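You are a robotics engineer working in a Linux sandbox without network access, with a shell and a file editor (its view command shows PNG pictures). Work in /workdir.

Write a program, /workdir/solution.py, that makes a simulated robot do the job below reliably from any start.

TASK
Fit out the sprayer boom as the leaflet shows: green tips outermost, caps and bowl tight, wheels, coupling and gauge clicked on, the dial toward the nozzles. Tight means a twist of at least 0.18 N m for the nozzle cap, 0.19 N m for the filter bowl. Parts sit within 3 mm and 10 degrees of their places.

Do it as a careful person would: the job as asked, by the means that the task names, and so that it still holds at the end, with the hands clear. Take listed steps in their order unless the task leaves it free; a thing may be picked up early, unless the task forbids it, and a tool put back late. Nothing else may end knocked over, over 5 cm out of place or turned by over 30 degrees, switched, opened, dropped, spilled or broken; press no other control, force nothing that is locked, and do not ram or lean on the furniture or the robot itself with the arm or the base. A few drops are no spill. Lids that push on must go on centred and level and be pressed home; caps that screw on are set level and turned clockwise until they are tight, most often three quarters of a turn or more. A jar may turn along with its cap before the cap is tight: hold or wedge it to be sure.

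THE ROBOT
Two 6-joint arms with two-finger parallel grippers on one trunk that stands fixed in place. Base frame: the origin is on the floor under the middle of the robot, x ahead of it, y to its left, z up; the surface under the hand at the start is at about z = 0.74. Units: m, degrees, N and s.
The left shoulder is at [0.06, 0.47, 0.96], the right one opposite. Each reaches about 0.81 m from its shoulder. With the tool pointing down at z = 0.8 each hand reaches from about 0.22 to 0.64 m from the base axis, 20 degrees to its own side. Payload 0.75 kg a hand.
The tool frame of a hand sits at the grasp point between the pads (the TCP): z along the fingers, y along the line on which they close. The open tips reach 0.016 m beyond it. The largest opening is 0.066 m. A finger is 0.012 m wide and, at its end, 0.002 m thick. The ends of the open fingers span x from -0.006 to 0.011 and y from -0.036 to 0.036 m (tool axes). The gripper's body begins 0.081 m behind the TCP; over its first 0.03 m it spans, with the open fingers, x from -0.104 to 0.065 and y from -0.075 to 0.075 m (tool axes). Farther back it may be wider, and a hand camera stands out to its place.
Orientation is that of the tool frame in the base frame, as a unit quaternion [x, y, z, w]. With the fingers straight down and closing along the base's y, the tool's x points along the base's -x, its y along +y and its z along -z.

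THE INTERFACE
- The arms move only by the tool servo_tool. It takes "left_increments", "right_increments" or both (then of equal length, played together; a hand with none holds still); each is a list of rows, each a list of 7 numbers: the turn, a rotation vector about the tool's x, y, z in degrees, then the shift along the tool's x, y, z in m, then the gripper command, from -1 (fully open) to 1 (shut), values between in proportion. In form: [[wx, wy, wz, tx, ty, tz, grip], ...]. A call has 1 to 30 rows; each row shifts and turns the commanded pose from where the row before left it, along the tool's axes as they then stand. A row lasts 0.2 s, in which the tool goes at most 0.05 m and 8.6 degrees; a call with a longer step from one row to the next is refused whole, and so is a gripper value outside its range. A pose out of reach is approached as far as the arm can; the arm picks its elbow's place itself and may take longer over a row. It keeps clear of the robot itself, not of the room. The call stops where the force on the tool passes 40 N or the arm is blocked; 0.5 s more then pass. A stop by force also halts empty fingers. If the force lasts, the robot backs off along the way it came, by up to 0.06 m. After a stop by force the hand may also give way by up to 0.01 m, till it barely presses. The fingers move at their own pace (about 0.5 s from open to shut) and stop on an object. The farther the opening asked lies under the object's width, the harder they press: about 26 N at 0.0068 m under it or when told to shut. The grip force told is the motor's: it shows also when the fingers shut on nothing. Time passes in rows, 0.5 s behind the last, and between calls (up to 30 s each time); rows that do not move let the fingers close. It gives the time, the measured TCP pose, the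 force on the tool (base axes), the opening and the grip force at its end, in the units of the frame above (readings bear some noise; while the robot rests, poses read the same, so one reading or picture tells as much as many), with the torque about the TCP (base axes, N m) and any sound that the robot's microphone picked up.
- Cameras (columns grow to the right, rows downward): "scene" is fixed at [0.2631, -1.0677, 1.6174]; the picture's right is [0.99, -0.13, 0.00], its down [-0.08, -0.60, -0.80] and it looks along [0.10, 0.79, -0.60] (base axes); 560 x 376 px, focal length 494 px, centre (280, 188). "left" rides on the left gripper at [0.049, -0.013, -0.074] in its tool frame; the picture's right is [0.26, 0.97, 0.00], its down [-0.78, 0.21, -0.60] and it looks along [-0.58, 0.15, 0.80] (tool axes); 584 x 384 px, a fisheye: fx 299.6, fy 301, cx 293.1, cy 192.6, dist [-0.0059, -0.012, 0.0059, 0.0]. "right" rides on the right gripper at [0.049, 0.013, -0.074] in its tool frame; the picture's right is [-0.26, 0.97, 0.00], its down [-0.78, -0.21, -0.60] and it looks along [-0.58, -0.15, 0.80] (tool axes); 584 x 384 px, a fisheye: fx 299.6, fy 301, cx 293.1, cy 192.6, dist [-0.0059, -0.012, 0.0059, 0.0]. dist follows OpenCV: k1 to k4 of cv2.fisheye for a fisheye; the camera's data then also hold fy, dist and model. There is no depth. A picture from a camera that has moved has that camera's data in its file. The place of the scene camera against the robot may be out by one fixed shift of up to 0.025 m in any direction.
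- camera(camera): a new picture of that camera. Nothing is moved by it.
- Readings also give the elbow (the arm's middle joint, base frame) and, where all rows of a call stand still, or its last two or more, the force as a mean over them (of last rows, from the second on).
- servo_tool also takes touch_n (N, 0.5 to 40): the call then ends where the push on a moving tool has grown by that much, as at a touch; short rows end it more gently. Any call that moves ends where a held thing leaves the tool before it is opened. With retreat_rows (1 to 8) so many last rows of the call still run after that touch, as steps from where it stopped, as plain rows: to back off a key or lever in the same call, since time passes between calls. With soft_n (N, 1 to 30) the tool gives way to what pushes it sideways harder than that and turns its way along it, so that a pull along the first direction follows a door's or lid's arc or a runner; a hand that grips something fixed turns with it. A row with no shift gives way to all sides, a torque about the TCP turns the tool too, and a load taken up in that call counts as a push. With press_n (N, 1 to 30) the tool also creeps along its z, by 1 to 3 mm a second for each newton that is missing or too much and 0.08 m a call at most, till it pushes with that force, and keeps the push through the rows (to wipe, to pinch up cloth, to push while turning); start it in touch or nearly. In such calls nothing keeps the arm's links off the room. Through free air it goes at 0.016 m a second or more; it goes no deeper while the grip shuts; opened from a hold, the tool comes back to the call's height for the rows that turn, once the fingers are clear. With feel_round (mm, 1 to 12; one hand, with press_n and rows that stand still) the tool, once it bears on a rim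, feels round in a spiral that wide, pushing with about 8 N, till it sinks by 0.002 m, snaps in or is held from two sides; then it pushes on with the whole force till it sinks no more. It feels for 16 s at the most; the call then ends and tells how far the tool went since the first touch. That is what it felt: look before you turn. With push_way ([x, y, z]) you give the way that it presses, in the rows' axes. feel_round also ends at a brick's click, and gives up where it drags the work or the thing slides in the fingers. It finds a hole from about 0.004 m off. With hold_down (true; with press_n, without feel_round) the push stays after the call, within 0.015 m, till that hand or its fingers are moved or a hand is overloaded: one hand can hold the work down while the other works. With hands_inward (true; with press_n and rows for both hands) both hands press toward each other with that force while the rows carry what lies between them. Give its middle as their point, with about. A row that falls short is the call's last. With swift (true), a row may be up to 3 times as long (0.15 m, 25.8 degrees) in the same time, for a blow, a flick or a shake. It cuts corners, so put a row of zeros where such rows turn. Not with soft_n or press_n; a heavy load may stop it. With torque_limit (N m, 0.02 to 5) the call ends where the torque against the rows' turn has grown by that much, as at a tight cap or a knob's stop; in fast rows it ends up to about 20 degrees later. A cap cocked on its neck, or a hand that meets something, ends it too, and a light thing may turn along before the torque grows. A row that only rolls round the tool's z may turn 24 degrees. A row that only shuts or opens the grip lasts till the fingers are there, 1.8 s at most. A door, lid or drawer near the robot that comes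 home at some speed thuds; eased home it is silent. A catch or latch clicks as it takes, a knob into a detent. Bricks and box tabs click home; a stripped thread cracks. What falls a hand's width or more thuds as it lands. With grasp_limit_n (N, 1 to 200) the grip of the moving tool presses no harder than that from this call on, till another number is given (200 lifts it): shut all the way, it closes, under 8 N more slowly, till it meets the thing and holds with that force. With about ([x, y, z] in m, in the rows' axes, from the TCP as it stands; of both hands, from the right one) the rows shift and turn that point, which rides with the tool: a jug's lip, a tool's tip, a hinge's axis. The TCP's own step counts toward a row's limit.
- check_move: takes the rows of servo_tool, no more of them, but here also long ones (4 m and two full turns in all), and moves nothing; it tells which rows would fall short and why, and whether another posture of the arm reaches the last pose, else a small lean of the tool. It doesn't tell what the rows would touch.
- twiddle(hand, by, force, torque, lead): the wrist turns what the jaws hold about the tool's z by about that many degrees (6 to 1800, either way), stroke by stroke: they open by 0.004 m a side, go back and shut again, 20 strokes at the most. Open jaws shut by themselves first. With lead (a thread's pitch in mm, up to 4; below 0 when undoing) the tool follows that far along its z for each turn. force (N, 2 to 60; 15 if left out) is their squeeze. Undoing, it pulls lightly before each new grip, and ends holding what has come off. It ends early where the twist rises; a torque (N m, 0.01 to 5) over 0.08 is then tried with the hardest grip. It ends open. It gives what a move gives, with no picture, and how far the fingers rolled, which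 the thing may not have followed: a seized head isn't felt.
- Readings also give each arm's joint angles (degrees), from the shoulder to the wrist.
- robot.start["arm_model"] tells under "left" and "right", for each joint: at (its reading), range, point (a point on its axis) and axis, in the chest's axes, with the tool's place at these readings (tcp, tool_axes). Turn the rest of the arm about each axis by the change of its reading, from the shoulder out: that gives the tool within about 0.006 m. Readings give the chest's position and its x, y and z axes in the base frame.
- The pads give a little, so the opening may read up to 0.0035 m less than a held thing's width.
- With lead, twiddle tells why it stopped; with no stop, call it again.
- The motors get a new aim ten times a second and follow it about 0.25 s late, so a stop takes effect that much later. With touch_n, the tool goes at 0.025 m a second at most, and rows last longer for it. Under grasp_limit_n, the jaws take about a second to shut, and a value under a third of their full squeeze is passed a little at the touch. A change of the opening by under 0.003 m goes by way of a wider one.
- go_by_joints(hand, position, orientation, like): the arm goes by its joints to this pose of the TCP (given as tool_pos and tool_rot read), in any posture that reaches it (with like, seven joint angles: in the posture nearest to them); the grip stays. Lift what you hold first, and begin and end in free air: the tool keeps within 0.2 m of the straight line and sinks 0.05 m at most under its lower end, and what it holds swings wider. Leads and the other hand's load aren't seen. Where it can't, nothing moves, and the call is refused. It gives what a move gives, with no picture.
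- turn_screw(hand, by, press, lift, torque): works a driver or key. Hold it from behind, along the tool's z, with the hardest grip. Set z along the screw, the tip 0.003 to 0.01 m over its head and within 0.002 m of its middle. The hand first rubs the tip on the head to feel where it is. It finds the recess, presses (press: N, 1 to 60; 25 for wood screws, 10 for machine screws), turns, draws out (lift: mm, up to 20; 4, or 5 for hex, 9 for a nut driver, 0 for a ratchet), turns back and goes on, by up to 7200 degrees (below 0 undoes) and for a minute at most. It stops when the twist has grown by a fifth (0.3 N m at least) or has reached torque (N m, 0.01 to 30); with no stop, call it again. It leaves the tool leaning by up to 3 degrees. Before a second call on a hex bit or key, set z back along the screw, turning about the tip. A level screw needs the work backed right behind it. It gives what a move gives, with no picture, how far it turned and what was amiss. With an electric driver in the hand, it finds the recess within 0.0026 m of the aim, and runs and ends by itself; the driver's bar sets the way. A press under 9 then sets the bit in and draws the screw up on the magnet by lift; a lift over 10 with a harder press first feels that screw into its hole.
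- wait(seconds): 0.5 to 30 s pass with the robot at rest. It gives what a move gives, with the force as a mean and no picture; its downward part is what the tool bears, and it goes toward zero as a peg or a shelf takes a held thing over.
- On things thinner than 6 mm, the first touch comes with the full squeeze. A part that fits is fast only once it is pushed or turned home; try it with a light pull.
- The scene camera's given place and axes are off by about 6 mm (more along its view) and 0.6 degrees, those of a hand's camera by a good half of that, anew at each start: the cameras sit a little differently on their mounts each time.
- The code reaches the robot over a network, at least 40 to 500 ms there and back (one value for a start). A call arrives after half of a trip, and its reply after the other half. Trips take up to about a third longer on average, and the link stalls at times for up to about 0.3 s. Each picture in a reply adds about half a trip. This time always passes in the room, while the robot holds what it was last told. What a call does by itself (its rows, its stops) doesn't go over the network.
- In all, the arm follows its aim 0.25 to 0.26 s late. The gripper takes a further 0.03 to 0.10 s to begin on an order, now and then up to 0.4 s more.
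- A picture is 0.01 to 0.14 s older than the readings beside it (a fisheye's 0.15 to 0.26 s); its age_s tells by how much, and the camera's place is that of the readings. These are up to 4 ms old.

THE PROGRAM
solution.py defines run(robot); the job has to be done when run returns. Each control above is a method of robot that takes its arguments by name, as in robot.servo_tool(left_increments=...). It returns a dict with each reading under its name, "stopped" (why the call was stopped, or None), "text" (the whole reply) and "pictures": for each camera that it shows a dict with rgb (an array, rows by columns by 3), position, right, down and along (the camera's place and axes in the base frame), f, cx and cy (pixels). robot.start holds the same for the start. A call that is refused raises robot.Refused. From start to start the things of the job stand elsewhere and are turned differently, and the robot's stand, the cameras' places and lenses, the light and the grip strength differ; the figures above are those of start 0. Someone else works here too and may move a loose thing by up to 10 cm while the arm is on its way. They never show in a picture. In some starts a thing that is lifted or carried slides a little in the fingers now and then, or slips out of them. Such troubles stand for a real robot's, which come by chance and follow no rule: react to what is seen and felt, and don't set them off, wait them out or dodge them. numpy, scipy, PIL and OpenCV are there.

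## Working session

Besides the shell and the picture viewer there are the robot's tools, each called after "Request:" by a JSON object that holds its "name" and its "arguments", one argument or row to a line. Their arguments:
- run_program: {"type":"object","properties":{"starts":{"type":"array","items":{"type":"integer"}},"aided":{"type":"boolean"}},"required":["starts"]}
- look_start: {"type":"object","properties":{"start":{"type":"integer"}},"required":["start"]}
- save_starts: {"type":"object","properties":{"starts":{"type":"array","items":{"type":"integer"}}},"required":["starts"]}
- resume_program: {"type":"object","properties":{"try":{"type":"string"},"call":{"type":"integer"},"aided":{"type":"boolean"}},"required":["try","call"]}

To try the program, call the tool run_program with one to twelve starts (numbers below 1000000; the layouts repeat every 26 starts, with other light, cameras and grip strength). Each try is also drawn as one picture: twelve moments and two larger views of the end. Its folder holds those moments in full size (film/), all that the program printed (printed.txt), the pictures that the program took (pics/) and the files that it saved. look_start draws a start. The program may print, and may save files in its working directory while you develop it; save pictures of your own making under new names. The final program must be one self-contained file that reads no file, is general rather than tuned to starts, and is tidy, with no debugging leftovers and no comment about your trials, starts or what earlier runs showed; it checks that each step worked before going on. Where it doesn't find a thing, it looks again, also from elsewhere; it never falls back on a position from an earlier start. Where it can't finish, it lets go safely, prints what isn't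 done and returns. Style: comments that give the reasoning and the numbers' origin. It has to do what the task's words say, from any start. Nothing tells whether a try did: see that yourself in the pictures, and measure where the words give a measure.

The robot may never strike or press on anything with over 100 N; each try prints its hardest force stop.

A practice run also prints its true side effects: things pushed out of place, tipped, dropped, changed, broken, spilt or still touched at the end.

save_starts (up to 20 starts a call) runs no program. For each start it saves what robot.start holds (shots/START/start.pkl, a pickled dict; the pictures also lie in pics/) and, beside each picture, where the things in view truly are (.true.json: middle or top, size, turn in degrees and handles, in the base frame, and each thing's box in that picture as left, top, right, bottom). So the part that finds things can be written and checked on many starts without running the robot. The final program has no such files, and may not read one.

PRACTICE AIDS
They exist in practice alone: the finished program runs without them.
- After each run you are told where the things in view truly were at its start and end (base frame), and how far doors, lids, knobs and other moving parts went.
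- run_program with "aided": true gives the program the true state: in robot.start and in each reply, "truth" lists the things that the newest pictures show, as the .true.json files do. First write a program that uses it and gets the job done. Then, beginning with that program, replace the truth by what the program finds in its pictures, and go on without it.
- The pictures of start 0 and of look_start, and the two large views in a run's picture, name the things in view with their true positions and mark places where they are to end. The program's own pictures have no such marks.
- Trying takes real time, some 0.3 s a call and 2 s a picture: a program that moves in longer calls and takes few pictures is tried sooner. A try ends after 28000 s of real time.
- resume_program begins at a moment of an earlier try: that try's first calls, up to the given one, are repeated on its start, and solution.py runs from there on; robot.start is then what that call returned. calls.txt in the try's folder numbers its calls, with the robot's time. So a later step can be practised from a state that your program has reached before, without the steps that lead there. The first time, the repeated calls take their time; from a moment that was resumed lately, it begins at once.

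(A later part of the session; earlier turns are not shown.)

```bash
cd /workdir && cat src/70* src/75*
```

```text
# ---------------------------------------------------------------- keeping clear

def skin(corners, spacing):
    """Points all over the convex hull of some corners, given in mm."""
    corners, points = np.array(list(corners), float), []
    for a, b, c in corners[ConvexHull(corners).simplices]:
        shares = grid(*[np.linspace(0, 1, int(2 * norm(side) / spacing) + 2) for side in (b - a, c - a)])
        points.append(a + shares[shares.sum(1) < 1.001] @ [b - a, c - a])
    points = np.concatenate([corners, *points])
    return points[np.union1d(np.unique((points / spacing).round(), axis=0, return_index=True)[1], range(len(corners)))] * MM


# The hand as seen from the side: a finger with its knuckle; the rail, the camera, the bracket and the wrist.
FINGER_SKIN = skin(FINGER_WEDGE + [(x, y, z) for y in (5, 30) for x, z in ((-27, -68), (25, -68), (-20, -95), (15, -95))], 5)
BODY_SKIN = np.concatenate([skin(itertools.product(*sides), 14) for sides in (
    ((-25, 18), (-77, 77), (-92, -125)), ((18, 66), (-25, 25), (-84, -112)),
    ((-113, -25), (-26, 26), (-118, -168)), ((-40, 35), (-35, 35), (-105, -250)))])


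def hand_skin(opening):
    finger = FINGER_SKIN + EY * opening / 2
    return np.concatenate([finger, finger * [1, -1, 1], BODY_SKIN])


class Relief:
    """The heights of all that is on the bench. A hand that is above them can also go straight up."""

    CELL, CORNER, SIZE = 1.5 * MM, np.array([0.1, -0.9]), np.array([600, 1200])
    MARGINS = 0, 1, 2, 3, 4, 6, 8       # in cells
    patches = {}

    def __init__(self, solids):
        heights = np.full(self.SIZE, TABLE_Z, np.float32)
        heights[:self._cells(np.array([0.18, 0]))[0]] = 0.85      # the stand that bears the arms
        for shape, pose in solids:
            key = shape, pose.tobytes()
            if key not in self.patches:
                self.patches[key] = self._patch(shape, pose)
            cells, tops = self.patches[key]
            heights[cells] = np.maximum(heights[cells], tops)
        # Heights are known better than places, so a margin counts only a third upward.
        self.maps = np.stack([cv2.dilate(heights, cv2.getStructuringElement(cv2.MORPH_ELLIPSE, (2 * n + 1,) * 2))
                              + np.float32(n * self.CELL / 3) for n in self.MARGINS], -1)

    def _cells(self, points):
        return np.clip(np.round((points[..., :2] - self.CORNER) / self.CELL).astype(int), 0, self.SIZE - 1)

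    def _patch(self, shape, pose):
        outline = self._cells(apply(pose, shape.points))
        cells = grid(*(np.arange(low, high + 1) for low, high in zip(outline.min(0), outline.max(0))))
        eye = apply(pose, shape.centre) + 30 * UP
        rays = unit(np.c_[self.CORNER + cells * self.CELL, np.full(len(cells), TABLE_Z)] - eye)
        return tuple(cells.T), eye[2] + shape.cast(apply(inv(pose), eye), rays @ pose[:3, :3])[0] * rays[:, 2]

    def clearance(self, points):
        """The widest margin that these points all keep; below 0 if they touch something."""
        kept = (points[:, 2:] > self.maps[tuple(self._cells(points).T)]).all(0).sum()
        return (-1, *self.MARGINS)[kept] * self.CELL

    def rise(self, points):
        """How far the points have to go up to keep the widest margin."""
        return (self.maps[(*self._cells(points).T, -1)] - points[:, 2]).max()


# ---------------------------------------------------------------- planning a part's way

SPARE = 8 * MM      # of opening, on the way in and out

Grasp = collections.namedtuple("Grasp", "pose width opening")       # pose: the hand's, in the part's frame
Move = collections.namedtuple("Move", "cost arm grasp end")         # end: the part's pose, or None for anywhere


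def between_fingers(points, margin):
    """Which points, given in the hand's frame, the closing fingers would sweep over or come near."""
    x, _, z = points.T
    return (z < margin) & (x > 0.35 * z - 5 * MM - margin) & (x < 5 * MM - 0.2 * z + margin)


@functools.lru_cache(None)
def pinch_pose(kind, pitch):
    """A hand that pinches a part across its axis, pitched about the line between the pads.

    It moves up the axis as far as it must to clear a flange; None if that takes it off the part.
    """
    wider = kind.shape.points[kind.round & (abs(kind.shape.points[:, 1]) > kind.grips[0][1] / 2 + 1.5 * MM)]
    depth = 4.5 * MM if abs(pitch) < 50 * DEG else 3.2 * MM     # a lying part leaves less room under the pinch
    for height in np.arange(kind.pinch, kind.height + 0.5 * MM, 0.5 * MM):
        pose = frame(facing(0, pitch), UP * height) @ shift(UP * depth)
        if not between_fingers(apply(inv(pose), wider), 2.2 * MM).any():
            return pose
    return None


def pose_cost(arm, relief, hand, points, overtravel=0.0):
    """What speaks against working at a pose: strain there and on the way up, a tight squeeze, a strong lean."""
    cost = arm.strain(raised(hand, -overtravel))
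    if cost < np.inf:
        cost = max(cost, arm.strain(raised(hand, 40 * MM)))
    if cost == np.inf:
        return cost
    clearance = relief.clearance(apply(hand, points))
    if clearance <= 0:
        return np.inf if clearance < 0 else 20.0
    # Lamps mirror in what the camera sees from straight above, and wash its colours out.
    glare = max(0.0, 1 - angle_between(hand[:3, :3] @ arm.mount[:3, 3], UP) / (27 * DEG))
    return cost + (4 * MM / clearance) ** 2 + (angle_between(hand[:3, 2], -UP) / (38 * DEG)) ** 3 + 0.7 * glare


class Choices:
    """The cost of each grasp, by grip and pitch, on a part at a pose."""

    PITCHES = np.r_[np.arange(-48, 49, 6), np.arange(55, 160, 7), -np.arange(55, 160, 7), 180] * DEG

    def __init__(self, arm, relief, kind, pose, grips=None, overtravel=0.0, letdowns=()):
        self.arm, self.kind, self.pose, self.grips = arm, kind, pose, grips or kind.grips
        self.costs = np.full((len(self.grips), len(self.PITCHES)), np.inf)
        possible = [pinch_pose(kind, pitch) is not None for pitch in self.PITCHES]
        for i, (spin, width) in enumerate(self.grips):
            points = hand_skin(width + SPARE)
            downward = np.cos(self.PITCHES) * pose[2, 2] - np.sin(self.PITCHES) * (pose[2, :3] @ yaw_matrix(spin)[:, 0])
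            if abs(pose[2, :3] @ yaw_matrix(spin)[:, 1]) < 0.25:    # both fingers at about one height
                for j in np.flatnonzero((downward > np.cos(80 * DEG)) & possible):
                    hand = pose @ self.grasp(i, j).pose
                    self.costs[i, j] = pose_cost(arm, relief, hand, points, overtravel) + distaste(hand, letdowns)

    def grasp(self, i, j):
        spin, width = self.grips[i]
        return Grasp(frame(yaw_matrix(spin)) @ pinch_pose(self.kind, self.PITCHES[j]), width, width + SPARE)

    def move_to(self, places, any_spin):
        """The best way to take the part to other choices' pose with one grasp.

        If it may end turned anyhow about its axis, the two ends need only share their pitch.
        """
        costs = self.costs + (places.costs.min(0) if any_spin else places.costs)
        i, j = np.unravel_index(costs.argmin(), costs.shape)
        hand = places.pose @ places.grasp(places.costs[:, j].argmin() if any_spin else i, j).pose
        return Move(costs[i, j], self.arm, self.grasp(i, j), hand @ inv(self.grasp(i, j).pose))


def distaste(hand, letdowns):
    """A cost for being like grasps that have failed, so that the next try differs."""
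    return sum(2.5 * max(0.0, 1 - norm(rotvec(hand @ inv(other))) / (50 * DEG))
               for other in letdowns if norm((hand - other)[:3, 3]) < 15 * MM)


def free_spots(bench, relief, cost, count):
    """The cheapest places apart from each other, with 35 mm of bare bench all round."""
    places = apply(bench.boom.pose, grid(np.arange(-0.165, 0.15, 0.015), np.arange(-0.54, 0.55, 0.015), [0]))
    around = grid(*[np.array([-22, 0, 22]) * MM] * 2, [6 * MM])
    chosen = []
    for place in sorted(places, key=cost):
        if len(chosen) < count and all(norm(place - c) > 0.07 for c in chosen) and relief.rise(place + around) < 0:
            chosen.append(place)
    return chosen


class Planner:
    """Plans a part's next move: to its seat if one grasp will do, else to a free spot on the way there.

    Setting a part down lets the other hand take over, and lets a fallen part be stood up in stages.
    """

    RELAY = 1.5     # the cost of setting a part down
    RESCUE = 10     # and of first having to fish it out anyhow
    STAGES = 4

    def __init__(self, arms, bench, thing, seat):
        self.arms, self.bench, self.thing, self.kind = arms, bench, thing, thing.kind
        self.relief, self.any_spin = Relief(bench.fixtures() + bench.loose(thing)), seat.any_spin
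        grips = [(spin * DEG, self.kind.grips[0][1]) for spin in range(0, 360, 12)] if self.any_spin else None
        sunk = bench.ground(thing.centre) - apply(thing.pose, self.kind.shape.points)[:, 2].min()
        self.start = raised(thing.pose, sunk if 0 < sunk < 5 * MM else 0)
        self.picks = [Choices(arm, self.relief, self.kind, self.start, letdowns=bench.letdowns) for arm in arms]
        self.places = [Choices(arm, self.relief, self.kind, seat.pose(bench.boom.pose), grips, seat.overtravel) for arm in arms]
        if seat.joint == SCREWED:       # the hand needs room to turn: 24 degrees either way, better 60
            for places in self.places:
                turned = np.array([np.roll(places.costs, steps, 0) for steps in range(-5, 6)])
                places.costs = (turned[3:8].max(0) + np.minimum(turned, 12).mean(0)) / 2
        self.direct = min((a.move_to(b, self.any_spin) for a, b in zip(self.picks, self.places)), key=lambda move: move.cost)

    def choices(self, pose):
        return [Choices(arm, self.relief, self.kind, pose) for arm in self.arms]

    def in_place(self):
        """The best move for a part that is on its seat already, and so keeps its spin."""
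        for picks, places in zip(self.picks, self.places):
            for i, (spin, _) in enumerate(picks.grips if self.any_spin else ()):
                step = round((spin + rotvec(inv(places.pose) @ self.start)[2]) / (12 * DEG)) % len(places.grips)
                picks.costs[i] += places.costs[step]
        return min((a.move_to(b, self.any_spin) for a, b in zip(self.picks, self.places)), key=lambda move: move.cost)

    def stations(self, rests):
        """Both hands' choices on the part, resting in these ways between the arms or near where it is."""
        def reaches(place):
            return np.array([norm(place - arm.shoulder) for arm in self.arms])

        spots = free_spots(self.bench, self.relief, lambda place: reaches(place).max() + max(0, 0.32 - place[0]), 3)
        spots += free_spots(self.bench, self.relief, lambda place: norm(place - self.thing.centre) + abs(reaches(place) - 0.5).min(), 2)
        return [self.choices(upright(*spot[:2], yaw) @ rest)
                for spot in spots for rest in rests for yaw in self.kind.yaws(rest, 45 * DEG)]

    def relay(self, stations):
        """The first move of the best way by some of these stations, with the cost of the whole way."""
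        leaving = np.array([[choices.costs for choices in station] for station in stations])     # station, arm, grip, pitch
        arriving = leaving.min(2, keepdims=True) if self.kind.round else leaving
        onward = np.array([places.costs.min(0, keepdims=True) if self.any_spin else places.costs for places in self.places])
        for _ in range(self.STAGES):
            remaining = self.RELAY + (leaving + onward).min((1, 2, 3), keepdims=True)
            onward = np.minimum(onward, (arriving + remaining).min(0))
        return min((move._replace(cost=rest + move.cost) for rest, station in zip(remaining.flat, stations)
                    for a, b in zip(self.picks, station) for move in [a.move_to(b, self.kind.round)]),
                   key=lambda move: move.cost)

    def rescues(self, arm):
        """Any pinches that would get a hemmed-in part out: high or low on it, shallow, askew or end to end."""
        shape, axis = self.kind.shape, self.start[:3, 2]
        surface = apply(self.start, np.unique(np.concatenate(
            [shape.edges(yaw_matrix(a)[:, 0])[0] for a in np.arange(0, 180, 20) * DEG]), axis=0))
        leans = [lean for lean in grid(*[np.arange(-63, 64, 7) * DEG] * 2, [0]) if norm(lean) < 65 * DEG]
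        for lean, heading in itertools.product(leans, np.arange(0, 360, 10) * DEG):
            turn = rot(lean) @ facing(heading)
            # The pads square the part up, which would tip a standing one but only swings a lying one round.
            skew = abs(wrap(angle_between(turn[:, 1], axis), 90 * DEG)) / ((7 if self.thing.standing else 22) * DEG)
            if skew > 2 or arm.strain(frame(turn, self.thing.centre)) == np.inf:
                continue
            for share, depth in itertools.product((0.3, 0.5, 0.7, 0.9), (1.5 * MM, 4 * MM)):
                hand = frame(turn, apply(self.start, UP * share * self.kind.height)) @ shift(UP * depth)
                points = apply(inv(hand), surface)
                surely, maybe = (points[between_fingers(points, margin), 1] for margin in (-2 * MM, 1.5 * MM))
                if len(surely) and np.ptp(maybe) < FULL_OPENING - 6 * MM:
                    hand, opening = hand @ shift(EY * (maybe.min() + maybe.max()) / 2), np.ptp(maybe) + 5 * MM
                    cost = pose_cost(arm, self.relief, hand, hand_skin(opening))
                    if cost < np.inf:
                        cost += skew ** 2 + (np.ptp(maybe) - np.ptp(surely)) / MM + 2 * MM / depth
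                        yield Move(self.RESCUE + cost + distaste(hand, self.bench.letdowns), arm,
                                   Grasp(inv(self.start) @ hand, None, opening), None)

    def best(self):
        """The next move; it is self.direct if it ends at the seat."""
        move, stations = self.direct, []
        for good_enough, rests in ((self.RELAY + 1, self.kind.rests[:1]), (6, self.kind.rests[1:] * (not self.thing.standing))):
            if move.cost > good_enough and rests:
                stations += self.stations([rest for rest in rests if rest[2, 2] > -0.9])
                move = min(move, self.relay(stations), key=lambda move: move.cost)
        if move.cost > self.RESCUE + 2:
            move = min([move, *(way for arm in self.arms for way in self.rescues(arm))], key=lambda move: move.cost)
        return move


# ---------------------------------------------------------------- the leaflet's steps

LOOSE, SCREWED, CLICKED = "loose", "screwed", "clicked"


class Seat:
    """A part's place on the boom, in mm, with the heights of its foot as it meets its mate,
    when the hand has slid it on as far as it goes without force, and when it is home."""

    SLACK = 2.5 * MM

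    def __init__(self, kind, x, y, joint, mouth, slid, home):
        self.kind, self.joint, self.any_spin = kind, joint, kind is not GAUGE
        self.place, self.depth, self.proud = np.array([x, y, home]) * MM, (mouth - home) * MM, (slid - home) * MM
        # The most turn that it can take: the threads run half a turn and three turns, and may take a turn to catch.
        self.thread = {CAP: 700, BOWL: 1900}.get(kind, 0) * DEG
        self.overtravel = 15 * MM if joint == CLICKED else 0.0      # the soft arm presses by being aimed lower
        self.name = f"{kind.name} at {y} mm along the boom"

    def pose(self, boom):
        return boom @ shift(self.place)

    def has(self, boom, pose, height):
        """Whether a part at this pose is on the seat's axis, rightly turned, and no more than a height from home.

        The task allows 3 mm and 10 degrees; a little is kept back for the error of the pictures.
        """
        off = inv(self.pose(boom)) @ pose
        turn = angle_between(off[:3, 2], UP) if self.any_spin else norm(rotvec(off))
        return norm(off[:2, 3]) < self.SLACK and off[2, 3] < height + self.SLACK and turn < 8 * DEG

    @property
    def under(self):
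        """The seat of the part that this one covers, if any."""
        return [seat for seat in SEATS[:SEATS.index(self)] if (seat.place[:2] == self.place[:2]).all()][-1:]


SEATS = ([Seat(STRAINER, NOZZLE_X, y, LOOSE, 74, 52, 48) for y in NOZZLE_YS]
         + [Seat(GREEN_TIP if abs(y) > 100 else RED_TIP, NOZZLE_X, y, LOOSE, 77, 72, 72) for y in NOZZLE_YS]
         + [Seat(CAP, NOZZLE_X, y, SCREWED, 79.5, 66, 64) for y in NOZZLE_YS]
         + [Seat(SCREEN, FEED_X, FILTER_Y, LOOSE, 60.4, 48, 48), Seat(BOWL, FEED_X, FILTER_Y, SCREWED, 100, 54, 48)]
         + [Seat(WHEEL, VALVE_X, y, CLICKED, 69.7, 59.5, 57) for y in VALVE_YS]
         + [Seat(GAUGE, FEED_X, SOCKET_Y, CLICKED, 67.2, 51.5, 50), Seat(COUPLING, FEED_X, PLUG_Y, CLICKED, 71.9, 60, 52)])


# ---------------------------------------------------------------- moving about and looking round

class Crew:
    """Both arms at the bench. One works at a time, while the other waits at its side."""

    CRUISE = TABLE_Z + 90 * MM      # above the tallest loose thing, wherever it may have been put
    LOOKOUT = TABLE_Z + 215 * MM

    def __init__(self, robot):
        self.arms = [Arm(robot, "left"), Arm(robot, "right")]
        self.boom = Boom(self.arms)
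        self.bench = Bench(self.boom)
        self.away = list(self.arms)     # the arms that are not parked
        self.outlooks = []

    def relief(self, but=None):
        return Relief(self.bench.fixtures() + self.bench.loose(but))

    def travel(self, arm, goal, load=np.zeros((0, 3)), rest=2):
        """Straight up, across by the joints and straight down. load: points of what the hand holds."""
        for other in [other for other in self.away if other is not arm]:
            self.park(other)
        self.away = [arm]
        self._fly(arm, goal, load, rest)

    def park(self, arm):
        self._fly(arm, frame(facing(0), (0.28, 1.2 * arm.shoulder[1], 1.0)), np.zeros((0, 3)), 0)
        self.away = [other for other in self.away if other is not arm]

    def _fly(self, arm, goal, load, rest):
        far = norm(level((goal - arm.goal)[:3, 3])) > 0.05
        if far:
            arm.touch_up = np.eye(4)
        start = arm.goal
        first, last = arm.angles_for(start), arm.angles_for(goal)
        count = int(max(norm((goal - start)[:3, 3]) / 0.03, abs(last - first).max() / (6 * DEG))) + 1
        shares = (1 - np.cos(np.linspace(0, np.pi, count + 1))) / 2
        path = [arm.touch_up @ arm.hand_for(first + share * (last - first), arm.error) for share in shares]
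        if self.boom.pose is not None:
            relief, points = self.relief(), np.r_[hand_skin(arm.opening), hand_skin(arm.width), load]
            needs = [hand[2, 3] + max(relief.rise(here) + 14 * MM, far * self.CRUISE - here[:, 2].min())
                     for hand in path for here in [apply(hand, points)]]
            if any(need > hand[2, 3] for need, hand in zip(needs, path)):
                path = [raised(hand, max(0, max(needs) - hand[2, 3])) for hand in path]
                path = straight(start, path[0], 20 * MM) + path + straight(path[-1], goal, 20 * MM)
        arm.follow(path, rest)

    def outlook(self, arm, place, heading, lean=0.0):
        """A hand pose at this place, leaning outward as far as its reach asks; None if it is too far."""
        outward = unit(np.cross(place - arm.shoulder, UP))
        for extra in np.arange(0, 30, 4) * DEG:
            hand = frame(rot(outward * extra) @ facing(heading, lean), place)
            if arm.strain(hand) < 0.6:
                return hand
        return None

    def calibrate(self):
        """Each arm looks at the boom in varied postures, which shows the errors of its readings."""
        views = []
        for arm in self.arms:
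            side, mine, found = np.sign(arm.shoulder[1]), [], 0
            # x, y toward the arm's own side, height over the bench, heading toward that side, lean
            for x, y, z, heading, lean in ((0.27, 0.1, 0.26, 0, 0), (0.36, 0.0, 0.2, -50, 20), (0.42, 0.2, 0.19, -70, 0),
                                           (0.5, 0.15, 0.18, -120, 0), (0.46, 0.1, 0.26, 0, 0), (0.42, 0.05, 0.17, -20, 20),
                                           (0.33, 0.1, 0.19, 20, 0), (0.4, 0.12, 0.15, -45, 10), (0.3, 0.25, 0.26, -20, 0),
                                           (0.3, -0.05, 0.24, -20, 10), (0.45, 0.3, 0.24, -90, 0)):
                hand = self.outlook(arm, np.array([x, side * y, TABLE_Z + z]), side * heading * DEG, lean * DEG)
                if hand is not None and found < 8:
                    with contextlib.suppress(Trouble):      # the view from where it stops is as good
                        self.travel(arm, hand)
                    mine.append(arm.look())
                    if len(mine) == 3:
                        arm.find_mount(mine)
                    for view in mine[-1:] if len(mine) > 3 else mine * (len(mine) == 3):
                        found += self.boom.sight(arm, view)
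            if found < 4:
                raise Trouble(f"the {arm.side} camera does not find the boom")
            views += [(arm, view) for view in mine]
            note('cal', arm.side, found, len(mine), arm.error[:9] / DEG, arm.error[9:] / MM, arm.mount[:3, 3] / MM)  #D
        views = [(view, arm.fingers(view)) for arm, view in views for view in [arm.placed(view)]]
        for view, fingers in views:
            if self.bench.leaflet_edges < 60 and view.shows(view.project(apply(self.boom.pose, 0.22 * EX))):
                self.bench.find_leaflet(view, fingers)
        return [self.bench.glance(view, fingers) for view, fingers in views]

    def chances(self, view, depth):
        """For each spot of the bench, the chance that a view reveals a thing there."""
        pixels, way = view.project(self.spots), self.spots - view.eye
        seen = view.shows(pixels, 15) & (sample(cv2.erode(np.minimum(depth, 9), np.ones((9, 9))), pixels) > norm(way))
        return (seen * np.interp(norm(way), (0.35, Bench.SIGHT), (0.6, 0))
                * np.interp(np.arccos(-unit(way)[:, 2]) / DEG, (12, 25, 50, 65), (0.2, 1, 1, 0.4)))    # glare, or hidden

    def plan_outlooks(self, sample_view):
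        for arm in self.arms:
            for x, y, heading in grid((0.27, 0.37, 0.47, 0.56), np.arange(-0.6, 0.61, 0.12), np.arange(-135, 136, 45) * DEG):
                hand = self.outlook(arm, np.array([x, y, self.LOOKOUT]), heading)
                if hand is not None:
                    view = sample_view.moved(hand @ arm.mount)
                    depth = view.render([arm.fingers(view), *self.bench.fixtures()], 8)[0]
                    self.outlooks.append((arm, hand, self.chances(view, depth)))

    def search(self, unseen, done, lost=(), looks_left=14):
        """Looks from wherever most of the likely spots come into sight, until done() holds."""
        fresh = np.ones(len(self.outlooks))
        for _ in range(looks_left):
            if done():
                break
            effort = [0.6 + norm((hand - arm.goal)[:3, 3]) + 0.4 * (arm not in self.away) for arm, hand, _ in self.outlooks]
            wanted = unseen + sum(8 * (norm(level(self.spots - thing.centre)) < 20 * MM)
                                  for thing in self.bench.things if not thing.sure)
            best = np.argmax(fresh * [chances @ wanted for _, _, chances in self.outlooks] / effort)
            (arm, hand, chances), fresh[best] = self.outlooks[best], 0
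            arm.opening = FULL_OPENING
            with contextlib.suppress(Trouble):
                self.travel(arm, hand)
            self.bench.notice(self.glance(arm), lost)
            unseen *= 1 - chances
            note('  search', arm.side, hand[:2, 3], unseen.mean().round(2), [sum(t.sure and t.kind is k for t in self.bench.things) for k in Bench.KINDS])  #D
        return done()

    def view(self, arm, others=()):
        """A new view, its colours set by the bench and, near the boom, its place by the boom."""
        view = arm.look()
        self.bench.balance(view, arm.fingers(view))
        if self.boom.near(arm.hand[:3, 3]):
            view = self.boom.touch_up(arm, view, [*others, *self.bench.fixtures()[1:], *self.bench.loose()])
        return view

    def glance(self, arm, others=()):
        view = self.view(arm, others)
        return self.bench.glance(view, arm.fingers(view))

    def over(self, hand):
        """The pose straight over a hand's, at which its fingers are free to open and shut."""
        points = apply(hand, np.concatenate([hand_skin(share * FULL_OPENING) for share in (0, 0.5, 1)]))
        return raised(hand, self.relief().rise(points) + 15 * MM)

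    def stand_back(self, arm, point, near):
        """Takes the camera to where it sees a point aslant, and from another side than at a pose close by."""
        arm.opening, solids, options = FULL_OPENING, self.bench.fixtures() + self.bench.loose(), []
        for heading in np.arange(0, 360, 20) * DEG:
            place = level(point - 0.09 * yaw_matrix(heading)[:, 0]) + UP * max(self.CRUISE + 12 * MM, point[2] + 45 * MM)
            hand = self.outlook(arm, place, heading)
            if hand is not None:
                view = arm.view.moved(hand @ arm.mount)
                pixels = view.project(point + 8 * MM * np.r_[np.eye(3), -np.eye(3)])
                depths = view.expect(pixels, [arm.fingers(view, FULL_OPENING), *solids])[0]
                hidden = 1 - np.mean(view.shows(pixels, 20) & (depths > norm(point - view.eye) - 30 * MM))
                alike = max(0.0, 1 - angle_between(view.eye - point, apply(near, arm.mount[:3, 3]) - point) / (30 * DEG))
                way = abs(arm.angles_for(hand) - arm.angles_for(near)).max()
                options.append((arm.strain(hand) + 5 * hidden + 3 * alike + way, hand))
        relief = Relief(solids)
        for _, hand in sorted(options, key=lambda option: option[0]):
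            rise = relief.rise(apply(hand, hand_skin(FULL_OPENING))) + 15 * MM
            if rise < 40 * MM:
                return self.travel(arm, raised(hand, max(0, rise)))
        raise Trouble(f"the {arm.side} camera gets no view")

    def stock(self, kind):
        return [thing for thing in self.bench.things if thing.kind is kind and thing.sure]

    def survey(self):
        """Finds the boom, the parts and what else stands about."""
        glances = self.calibrate()
        self.spots = apply(self.boom.pose, grid(np.arange(-0.21, 0.27, 0.015), np.arange(-0.57, 0.58, 0.015), [22 * MM]))
        self.plan_outlooks(glances[0].view)
        unseen = np.ones(len(self.spots))
        for glance in glances:
            self.bench.notice(glance)
            unseen *= 1 - self.chances(glance.view, glance.depth)
        kinds = [seat.kind for seat in SEATS]
        self.search(unseen, lambda: all(len(self.stock(kind)) >= kinds.count(kind) for kind in kinds))
```

```bash
cd /workdir && cat src/80*
```

```text
# ---------------------------------------------------------------- handling a part

class Hold:
    """A part in a hand."""

    FORCE = 30      # N; naming a force also makes the jaws shut gently

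    def __init__(self, crew, arm, thing, grasp):
        self.crew, self.arm, self.thing, self.kind, self.grasp = crew, arm, thing, thing.kind, grasp
        self.in_hand, self.width, self.carried = inv(arm.hand) @ thing.pose, grasp.width, False
        self.pinch = UP * apply(grasp.pose, -4 * MM * UP)[2]    # the point of its axis between the pads

    @property
    def pose(self):
        return self.arm.hand @ self.in_hand

    @property
    def points(self):
        return apply(self.in_hand, self.kind.shape.points)

    def hand_for(self, pose):
        return pose @ inv(self.in_hand)

    def height_over(self, pose):
        return (self.pose - pose)[2, 3]

    def cost_at(self, pose, relief):
        return pose_cost(self.arm, relief, self.hand_for(pose), hand_skin(self.grasp.opening))

    def state(self, tag, end):  #D
        arm = self.arm  #D
        note('    ' + tag, 'foot', (self.pose - end)[:3, 3] / MM, 'goal', (arm.goal @ self.in_hand - end)[2, 3] / MM, 'F', arm.reply[arm.side + '_contact_force'], 'w', arm.width / MM)  #D
  #D
    def grip(self):
        self.arm.set_opening(0, grasp_limit_n=self.FORCE)
        note('    shut', self.arm.width / MM, self.arm.reply[self.arm.side + '_grip_force'], 'pinch', apply(self.in_hand, self.pinch) / MM)  #D
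        self.width = self.width or max(self.arm.width, 9 * MM)      # a rescue is content with any hold
        self.check()

    def check(self):
        """The pads give, so the opening reads up to 3.5 mm under the part's width."""
        if not -4.5 * MM < self.arm.width - self.width < 3 * MM:
            raise Trouble(f"the {self.kind.name} is not in the hand as it should be")

    def lift(self, height):
        self.carried = True
        self.arm.go(raised(self.arm.hand, height), 6 * MM, rest=1)
        self.look()

    def loosen(self):
        self.arm.relax()
        self.arm.set_opening(max(self.grasp.opening, self.arm.width + 4 * MM))
        self.carried = False

    def release(self):
        self.loosen()
        hand = self.arm.hand
        self.arm.go(raised(hand, max(30 * MM, (self.crew.over(hand) - hand)[2, 3])), 7 * MM)

    def push(self, pose, height):
        """Sends the part to a height over a pose, and tells by how much it stays above that."""
        self.arm.go(self.hand_for(raised(pose, height)), 2 * MM, free=False)
        self.state('push', pose)  #D
        self.check()
        return self.height_over(pose) - height

    def bear(self, pose, force, spiral=0.0):
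        """Presses the part down where it rests, and maybe slides it round in a spiral that widens to a radius."""
        hand = self.hand_for(raised(pose, self.height_over(pose)))
        shares = np.linspace(0.25, 1, 24 * (spiral > 0))
        self.arm.follow([shift(yaw_matrix(8 * np.pi * share)[:, 0] * share * spiral) @ hand for share in shares] + [hand],
                        free=False, push=force)
        self.state('stir' if spiral else 'bear %d' % force, pose)  #D
        self.check()

    def look(self, trust=1.2):
        """Measures how the part sits between the fingers.

        A far slide is believed only if it explains the picture better by the factor trust, as shade can mimic one.
        """
        self.check()
        arm, shape, pinch, axis = self.arm, self.kind.shape, apply(self.in_hand, self.pinch), self.in_hand[:3, 2]
        if abs(axis[1]) > 0.3:      # pinched askew, just to be laid elsewhere
            return
        glance = self.crew.glance(arm, [(shape, self.pose)])
        # The pads centre the part and square it up; it can only slide between them, pivot in the pinch and roll.
        hand = arm.hand
        pose = hand @ shift(-EY * pinch[1]) @ turn_about(pinch, swing(axis, axis * [1, 0, 1])) @ self.in_hand
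        axes = np.kron(np.eye(2), hand[:3, :3].T)
        axes[:3, :3] = np.cross(hand[:3, 1], pose[:3, 2]), hand[:3, 1], pose[:3, 2]
        belief = axes.T @ spread(2 * DEG, 4 * DEG, 6 * DEG, 1.5 * MM, 0.5 * MM, 1.5 * MM) @ axes

        def fitted(start):
            return Fit([(glance.view, glance.scene)], shape, start, belief, (12, 6, 3), self.pinch)

        def merit(fit):
            distance = norm(apply(fit.pose, shape.centre) - glance.view.eye)
            return max(0, glance.match(shape, fit.pose)[0]) / distance ** 2 * fit.share ** 0.3

        fit = fitted(pose)
        slid = max((fitted(raised(turn_about(apply(hand, pinch), rot(hand[:3, 1] * turn * DEG)) @ pose, -drop * MM))
                    for turn, drop in ((0, 5), (0, 10), (18, 2), (-18, 2), (40, 2), (-40, 2))), key=merit)
        note('      slid?', round(fit.share, 2), round(slid.share, 2), round(merit(slid) / (merit(fit) + 1e-9), 2))  #D
        if merit(slid) > trust * merit(fit) and slid.share > fit.share:
            fit = fitted(slid.pose)
        new = inv(hand) @ fit.pose  #D
        note('    held', round(fit.share, 2), 'w', arm.width / MM, 'pinch', apply(new, self.pinch) / MM, 'dfoot', (new - self.in_hand)[:3, 3] / MM, 'drot', rotvec(new @ inv(self.in_hand)) / DEG, true(apply(fit.pose, shape.centre)))  #D
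        keep(glance.view, Thing(self.kind, fit.pose))  #D
        if fit.share < 0.17:
            raise Trouble(f"the picture does not show how the {self.kind.name} is held")
        self.in_hand = inv(hand) @ fit.pose


class Screwing:
    """Screws a held part down, stroke by stroke. Turns count clockwise from how it was set on.

    The hand often has to lean, so it circles the thread's axis instead of rolling about its own.
    """

    WIDE = 52 * MM      # an opening that clears the bowl and a cap's wings
    STEP = 12 * DEG     # a seated thread gains 0.03 N m a degree, so no step can strip it
    FREE, TIGHT = 0.1, 0.21     # N m: the most that a running thread shows, and a little over the task's twist

    def __init__(self, hold, seat, end):
        self.hold, self.arm, self.relief = hold, hold.arm, hold.crew.relief()
        self.pose, self.midway = raised(end, hold.height_over(end)), raised(end, seat.proud / 2)
        self.hand_turn, self.turned = 0.0, 0.0
        self.friction = []      # torques read while nothing resisted: the joints' own friction

    def hand_at(self, turn):
        return self.hold.hand_for(self.pose @ frame(yaw_matrix(-turn)))

    def room(self, sense):
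        """The turn up to which the arm and the boom let the hand go, clockwise (1) or back (-1)."""
        costs = np.array([pose_cost(self.arm, self.relief, self.hand_at(sense * turn * DEG), hand_skin(self.WIDE), 5 * MM)
                          for turn in range(6, 121, 6)])
        return sense * 6 * DEG * np.cumprod(costs < min(21, costs[:4].max() + 1.5)).sum()

    def turn_to(self, turn, step, **options):
        turns = np.linspace(self.hand_turn, turn, int(abs(turn - self.hand_turn) / step) + 2)[1:]
        self.hand_turn = turn
        return self.arm.follow([self.hand_at(turn) for turn in turns], **options)

    def stroke(self):
        """Turns in steps, lightly pressed so that the thread takes, until it resists; gives the highest twist.

        Pads that slip walk off the part sideways, which also ends the stroke.
        """
        way, place, twists = self.room(1) - self.hand_turn, self.hold.pose[:3, 3], [0.0]
        count = max(2, int(np.ceil(way / self.STEP)))
        for _ in range(count):
            moved = self.turn_to(self.hand_turn + way / count, 5 * DEG, free=False, push=4)
            torque = self.arm.torque_about(self.pose[:3, 3])
            twists.append(torque - np.median(self.friction[-5:] or [torque]))
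            if twists[-1] < self.FREE:
                self.friction.append(torque)
                self.turned += way / count
            note('    step', round(self.hand_turn / DEG), round(self.turned / DEG), 'twist', twists[-1], 'T', torque, self.arm.reply[self.arm.side + '_wrist_torque'][2], 'F', self.arm.force, 'w', self.arm.width / MM, 'drift', (self.hold.pose[:3, 3] - place) / MM)  #D
            if (not moved or twists[-1] > self.TIGHT or min(twists[-2:]) > self.FREE
                    or norm(level(self.hold.pose[:3, 3] - place)) > 4.5 * MM):
                break
        return max(twists[-2:])

    def regrip(self):
        """Opens, swings back and grips again: a cap clear of its wings or, if that leaves no stroke, on their ends."""
        hold, arm = self.hold, self.arm
        arm.relax()
        arm.set_opening(self.WIDE)
        if hold.kind is CAP or self.turned > 900 * DEG: arm.look(); note('    yaw', round((rotvec(self.pose)[2] - self.turned) / DEG), true(apply(self.pose, hold.kind.shape.centre)))  #D
        self.pose, hold.in_hand, hold.width = self.midway, inv(hold.grasp.pose), hold.grasp.width
        starts = np.arange(self.room(-1), self.room(1) - 14 * DEG, 3 * DEG)
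        if hold.kind is CAP:
            wings = self.pose[:3, :3] @ yaw_matrix(-self.turned)[:, 0]
            along = np.array([abs(self.hand_at(turn)[:3, 1] @ wings) for turn in starts])
            between, on_ends = starts[along < np.sin(38 * DEG)], starts[along > np.cos(6 * DEG)]
            starts, hold.width = (between, hold.width) if len(between) else (on_ends, np.ptp(CAP.shape.points[:, 0]))
        if len(starts) == 0:
            raise Trouble(f"there is no room to turn the {hold.kind.name}")
        self.turn_to(starts[0] - 4 * DEG, 7 * DEG)
        self.turn_to(starts[0], 5 * DEG)
        self.friction = self.friction[-2:] + [arm.torque_about(self.pose[:3, 3])]
        note('    regrip', round(starts[0] / DEG), 'friction', np.array(self.friction))  #D
        if norm((arm.hand - self.hand_at(starts[0]))[:3, 3]) > 2 * MM:
            arm.settle(self.hand_at(starts[0]), 2 * MM)
        hold.grip()

    def tighten(self, limit):
        """Goes on until the part has withstood the twist in two grips in a row; gives up at a limit of turn."""
        withstood = 0
        for _ in range(45):
            before = self.turned
            tight = self.stroke() > self.TIGHT
            withstood = tight + withstood * (self.turned - before < 1.5 * self.STEP)
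            if withstood == 2 or self.turned > limit:
                break
            self.regrip()
        return withstood > 0


class Job(Crew):
    """Works through the leaflet."""

    TRIES = 7

    def __init__(self, robot):
        super().__init__(robot)
        self.hold, self.last_seen, self.tried = None, None, []
        self.done, self.fast, self.disturbed = set(), set(), set()
        self.tries, self.turned = dict.fromkeys(SEATS, 0), dict.fromkeys(SEATS, 0.0)

    # --- getting a part

    def choose(self, seat):
        """The handiest part for a seat. If one has been moved or dropped, it is looked for first."""
        kind = seat.kind
        needed = sum(other.kind is kind and other not in self.bench.fitted for other in SEATS)
        distances = 0 * self.spots[:, 0] if self.last_seen is None else norm(level(self.spots - self.last_seen))
        self.search(0.04 + np.exp(-(distances / 0.13) ** 2), lambda: len(self.stock(kind)) >= needed, [kind])
        things = self.stock(kind) or [thing for thing in self.bench.things if thing.kind is kind]
        if not things:
            self.tries[seat] += 2
            raise Trouble(f"no {kind.name} is to be seen")
        return min(things, key=lambda thing: Planner(self.arms, self.bench, thing, seat).direct.cost)

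    def inspect(self, arm, thing, hand=None):
        """Looks at a part and its neighbours from the side, then from over where the hand is to grip it, or another side."""
        self.last_seen, over = thing.centre, arm.hand if hand is None else self.over(hand)
        self.stand_back(arm, thing.centre, over)
        aslant = self.glance(arm)
        if hand is None:
            self.stand_back(arm, thing.centre, arm.hand)
        else:
            self.travel(arm, over)
        close = self.glance(arm)
        before = thing.pose  #D
        self.bench.examine(thing, aslant, close)
        note('    moved', (thing.pose - before)[:3, 3] / MM, rotvec(thing.pose @ inv(before)) / DEG, 'tilt', round(angle_between(thing.pose[:3, 2], UP) / DEG), true(thing.centre))  #D
        keep(aslant.view, thing); keep(close.view, thing)  #D
        for glance in aslant, close:
            self.bench.notice(glance, but=thing)
        if thing not in self.bench.things:
            raise Trouble(f"the {thing.kind.name} is no longer where it was")

    def approach(self, thing, seat):
        """Plans a part's next move and takes the hand over it; plans anew if the close look differs."""
        for again in range(4):
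            planner = Planner(self.arms, self.bench, thing, seat)
            move = planner.best()
            if move.cost == np.inf:
                if again:
                    raise Trouble(f"no hand gets at the {thing.kind.name}")
                self.inspect(min(self.arms, key=lambda arm: norm(arm.shoulder - thing.centre)), thing)
                continue
            before, points = planner.start @ move.grasp.pose, hand_skin(move.grasp.opening)
            planned, self.tried = pose_cost(move.arm, planner.relief, before, points), [before]
            note('  pick', thing.kind.name, thing.centre, move.arm.side, 'direct' if move is planner.direct else 'rescue' if move.end is None else 'relay %d' % (angle_between(move.end[:3, 2], UP) / DEG), round(move.cost, 1), 'pitch', round(angle_between(move.grasp.pose[:3, 2], -UP) / DEG), 'lean', round(angle_between(before[:3, 2], -UP) / DEG), 'open', move.grasp.opening / MM)  #D
            self.inspect(move.arm, thing, before)
            hand = thing.pose @ move.grasp.pose
            apart, bent = norm(level((hand - before)[:3, 3])), norm(rotvec(hand @ inv(before)))
            cost = pose_cost(move.arm, self.relief(thing), raised(hand, max(0, (before - hand)[2, 3])), points)
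            # In a tight spot the pictures' own scatter changes the verdict, so there a second plan stands.
            if apart < 10 * MM and bent < 15 * DEG and (cost < planned + 6 or again and apart < 2 * MM and planned > 5):
                return move, move is planner.direct
        raise Trouble(f"the pictures disagree on how the {thing.kind.name} rests")

    def take(self, arm, thing, grasp):
        """From over a part: down to just above it, where the aim is corrected, then on down, and grips."""
        hand, arm.opening = thing.pose @ grasp.pose, grasp.opening
        top = apply(thing.pose, thing.kind.shape.points)[:, 2].max()
        arm.settle(raised(hand, top - hand[2, 3] + 8 * MM), 2 * MM)
        arm.settle(hand, np.array([2, 1.2, 1.5]) * MM)
        self.hold = Hold(self, arm, thing, grasp)
        self.hold.grip()

    def fetch(self, seat):
        """Gets a part into a hand that can take it to the seat; gives the pose in which it is to end there."""
        thing = self.choose(seat)
        for _ in range(Planner.STAGES + 2):
            move, direct = self.approach(thing, seat)
            self.take(move.arm, thing, move.grasp)
            self.bench.things.remove(thing)
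            self.hold.lift(25 * MM)
            if direct:
                return move.end
            if move.end is None:
                self.put_away()
            else:
                self.lower(self.carry(move.end, 15 * MM))
        raise Trouble(f"the {thing.kind.name} does not stay as it is set down")

    def carry(self, pose, height, any_spin=True):
        """Takes the held part to a height over a pose, and sees whether it has slid on the way.

        Gives that pose, turned about the upright if a slide calls for it.
        """
        hold, relief = self.hold, self.relief()
        for _ in range(3):
            spins = np.arange(-180, 180, 12) * DEG if any_spin else np.zeros(1)
            poses = [turn_about(apply(pose, hold.kind.shape.centre), yaw_matrix(spin)) @ pose for spin in spins]
            costs = [hold.cost_at(raised(pose, 3 * MM), relief) for pose in poses] + abs(spins) / (12 * DEG)
            if costs.min() == np.inf:
                break
            pose = poses[costs.argmin()]
            hand = hold.hand_for(raised(pose, height))
            self.travel(hold.arm, hand, hold.points)
            hold.look()
            if norm(rotvec(hold.hand_for(pose) @ inv(hand))) < 6 * DEG:
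                return pose
        raise Trouble(f"the {hold.kind.name} has slid too far in the fingers")

    def lower(self, pose):
        """Down until the bench holds the part back, and lets go. In free air the lag stays under 1.5 mm, the force under 2.5 N."""
        hold = self.hold
        hold.arm.settle(raised(hold.hand_for(pose), 5 * MM), 2 * MM)
        for depth in (1, 3, 5, 7):
            if hold.push(pose, -depth * MM) / (1.5 * MM) + hold.arm.force[2] / 2.5 > 2:
                break
        hold.thing.pose = pose
        self.bench.things.append(hold.thing)
        self.let_go()

    def put_away(self):
        """Lays the held part on a free spot: as it rested before if the hand can do that, else as it hangs."""
        hold, relief = self.hold, self.relief()
        spots = free_spots(self.bench, relief, lambda place: norm(place - hold.pose[:3, 3])
                           + 3 * abs(norm(place - hold.arm.shoulder) - 0.52), 6)
        for turn in hold.thing.pose[:3, :3], hold.pose[:3, :3]:
            poses = [upright(*spot[:2], yaw) @ hold.kind.laid(turn) for spot in spots for yaw in np.arange(0, 360, 20) * DEG]
            costs = [hold.cost_at(raised(pose, 3 * MM), relief) + 3 * norm(level((pose - hold.pose)[:3, 3])) for pose in poses]
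            if min(costs) < np.inf:
                pose, hold.width = poses[np.argmin(costs)], hold.arm.width
                self.travel(hold.arm, hold.hand_for(raised(pose, 20 * MM)), hold.points)
                with contextlib.suppress(Trouble):
                    hold.look()
                return self.lower(pose)
        raise Trouble(f"there is no place to lay the {hold.kind.name}")

    def let_go(self):
        self.last_seen = self.hold.pose[:3, 3]
        self.hold.release()
        self.hold = None

    # --- fitting it

    def slide_on(self, seat, end):
        """Lowers the part in short steps, feeling round where it catches; tells whether it went on."""
        hold, stirs = self.hold, 2
        while hold.height_over(end) > seat.proud + Seat.SLACK:
            held_back = hold.push(end, max(hold.height_over(end) - 8 * MM, seat.proud - 2 * MM))
            if held_back > 4 * MM and hold.height_over(end) > seat.proud + Seat.SLACK:
                if stirs == 0:
                    return False
                before = hold.height_over(end)
                hold.bear(end, 5, 3 * MM)
                stirs = stirs - 1 if hold.height_over(end) < before - 1 * MM else 0
        return True

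    def insert(self, seat, end):
        """Sets the part over its seat by a picture that shows both, and lowers it; if it catches, looks again."""
        hold = self.hold
        for _ in range(4):
            self.disturbed.add(seat)
            end = self.carry(end, seat.depth + (25 if seat.kind is CAP else 10) * MM, seat.any_spin)    # a cap has the tip to clear
            for height in (6 * MM, 3 * MM):
                hold.arm.go(hold.hand_for(raised(end, seat.depth + height)), 2.5 * MM)
                hold.state('over', end)  #D
            if self.slide_on(seat, end):
                hold.carried = False
                return end
            hold.arm.go(raised(hold.arm.hand, seat.depth + 8 * MM - hold.height_over(end)), 3 * MM, rest=1)
            hold.look(trust=1.03)
        raise Trouble(f"the {seat.name} does not go on")

    def retake(self, seat):
        """Grips a part that is on its seat but not home; one that sits askew or spins freely is lifted and set on anew."""
        thing = self.bench.fitted.pop(seat)
        self.disturbed.add(seat)
        move = Planner(self.arms, self.bench, thing, seat).in_place()
        self.tried = [thing.pose @ move.grasp.pose]
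        if move.cost == np.inf:
            raise Trouble(f"no hand gets at the {seat.name}")
        self.bench.fitted[seat], move.arm.opening = thing, FULL_OPENING
        self.travel(move.arm, self.over(thing.pose @ move.grasp.pose))
        self.view(move.arm)
        del self.bench.fitted[seat]
        self.take(move.arm, thing, move.grasp)
        on_thread, spinning = self.turned[seat] > 60 * DEG, self.turned[seat] > seat.thread
        if (on_thread or seat.has(self.boom.pose, thing.pose, seat.proud)) and not spinning:
            return frame(swing(thing.pose[:3, 2], UP) @ thing.pose[:3, :3], seat.pose(self.boom.pose)[:3, 3])
        self.hold.lift(seat.depth + 8 * MM)
        self.turned[seat] = 0.0
        return self.insert(seat, move.end)

    def click(self, end):
        """Presses harder and harder until the catch is heard. The gauge takes about 9 N, the coupling 20 N."""
        for force in range(6, 33, 3):
            if self.hold.arm.latched:
                break
            self.hold.bear(end, force, 1.2 * MM * (force == 27))
        self.hold.loosen()
        return self.hold.arm.latched

    def screw(self, seat, end):
        screwing = Screwing(self.hold, seat, end)
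        try:
            if self.turned[seat]:       # it may be tight already, so the friction has to be read in the air
                screwing.regrip()
            return screwing.tighten(seat.thread - self.turned[seat])
        finally:
            self.turned[seat] += screwing.turned

    def attempt(self, seat):
        self.fast.discard(seat)
        for arm in self.arms:
            arm.latched = False
        if seat in self.bench.fitted:
            end = self.retake(seat)
        else:
            end, self.turned[seat] = self.insert(seat, self.fetch(seat)), 0.0
        if seat.joint == LOOSE or (self.screw(seat, end) if seat.joint == SCREWED else self.click(end)):
            self.fast.add(seat)
        self.let_go()

    def review(self, seat):
        """Looks how a seat's part sits: from one side, and unless it is plainly home, from a second."""
        arm, shape, home, glances = self.away[0], seat.kind.shape, seat.pose(self.boom.pose), []
        for play in (0.5 * MM, 3 * MM):
            self.bench.fitted[seat] = Thing(seat.kind, raised(home, seat.proud))     # to be kept clear of
            self.stand_back(arm, apply(home, UP * max(seat.kind.height - 10 * MM, shape.centre[2])), arm.hand)
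            del self.bench.fitted[seat]
            glances.append(self.glance(arm, [(shape, home)]))
            pose = self.bench.seated(seat, glances, play)
            at_home = pose is not None and seat.has(self.boom.pose, pose, 0)
            if at_home:
                break
        note('  REVIEW', seat.name, len(glances), 'none' if pose is None else ((inv(home) @ pose)[:3, 3] / MM, round(angle_between(pose[:3, 2], UP) / DEG)), 'home', at_home, 'fast', seat in self.fast, true(apply(home, shape.centre)))  #D
        if pose is not None: keep(glances[-1].view, Thing(seat.kind, pose))  #D
        self.disturbed.discard(seat)
        self.done.discard(seat)
        if pose is None:
            self.disturbed.update(seat.under)
            return
        if at_home:
            pose = frame(swing(pose[:3, 2], UP) @ pose[:3, :3], home[:3, 3])
            if seat in self.fast and (seat.joint != CLICKED or arm.latched):
                self.done.add(seat)
        self.bench.fitted[seat] = Thing(seat.kind, pose)

    def tidy_up(self):
        """Frees the hand after a step that went wrong, and looks at the seats that have been worked on."""
        for tries_left in range(5, -1, -1):
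            try:
                if self.hold and self.hold.carried and self.hold.arm.width > 4 * MM and tries_left > 2:
                    self.put_away()
                if self.hold:
                    self.let_go()
                while self.disturbed:
                    self.review(max(self.disturbed, key=SEATS.index))
                return
            except Trouble as trouble:
                note('TROUBLE in tidy_up', trouble)  #D
                if tries_left == 0:
                    raise trouble

    def fit_out(self):
        """Takes the seats in the leaflet's order, and tries each until it is seen to be done."""
        while True:
            ready = [seat for seat in SEATS if seat not in self.done and self.tries[seat] < self.TRIES
                     and all(other in self.bench.fitted for other in seat.under)]
            if not ready:
                return
            self.tries[ready[0]], self.tried = self.tries[ready[0]] + 1, []
            note('SEAT', ready[0].name, self.tries[ready[0]], 't', self.away[0].reply['time_s'])  #D
            try:
                self.attempt(ready[0])
            except Trouble as trouble:
                note('TROUBLE', trouble)  #D
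                print(f"Setback: {trouble}.")
                self.bench.letdowns += self.tried
            self.tidy_up()


def run(robot):
    job = Job(robot)
    try:
        job.survey()
        note('surveyed', time.process_time(), job.boom.pose[:2, 3], [(t.kind.name, (apply(inv(job.boom.pose), t.centre)[:2] / MM).round().tolist()) for t in job.bench.things if not t.kind.grips])  #D
        job.fit_out()
    except (Trouble, robot.Refused) as trouble:
        print(f"Cannot go on: {trouble}.")
    with contextlib.suppress(Trouble, robot.Refused):
        if job.hold:
            job.let_go()
        for arm in job.away:
            job.park(arm)
    undone = [seat.name for seat in SEATS if seat not in job.done]
    print("Not done: " + "; ".join(undone) + "." if undone else "The boom is fitted out.")
```

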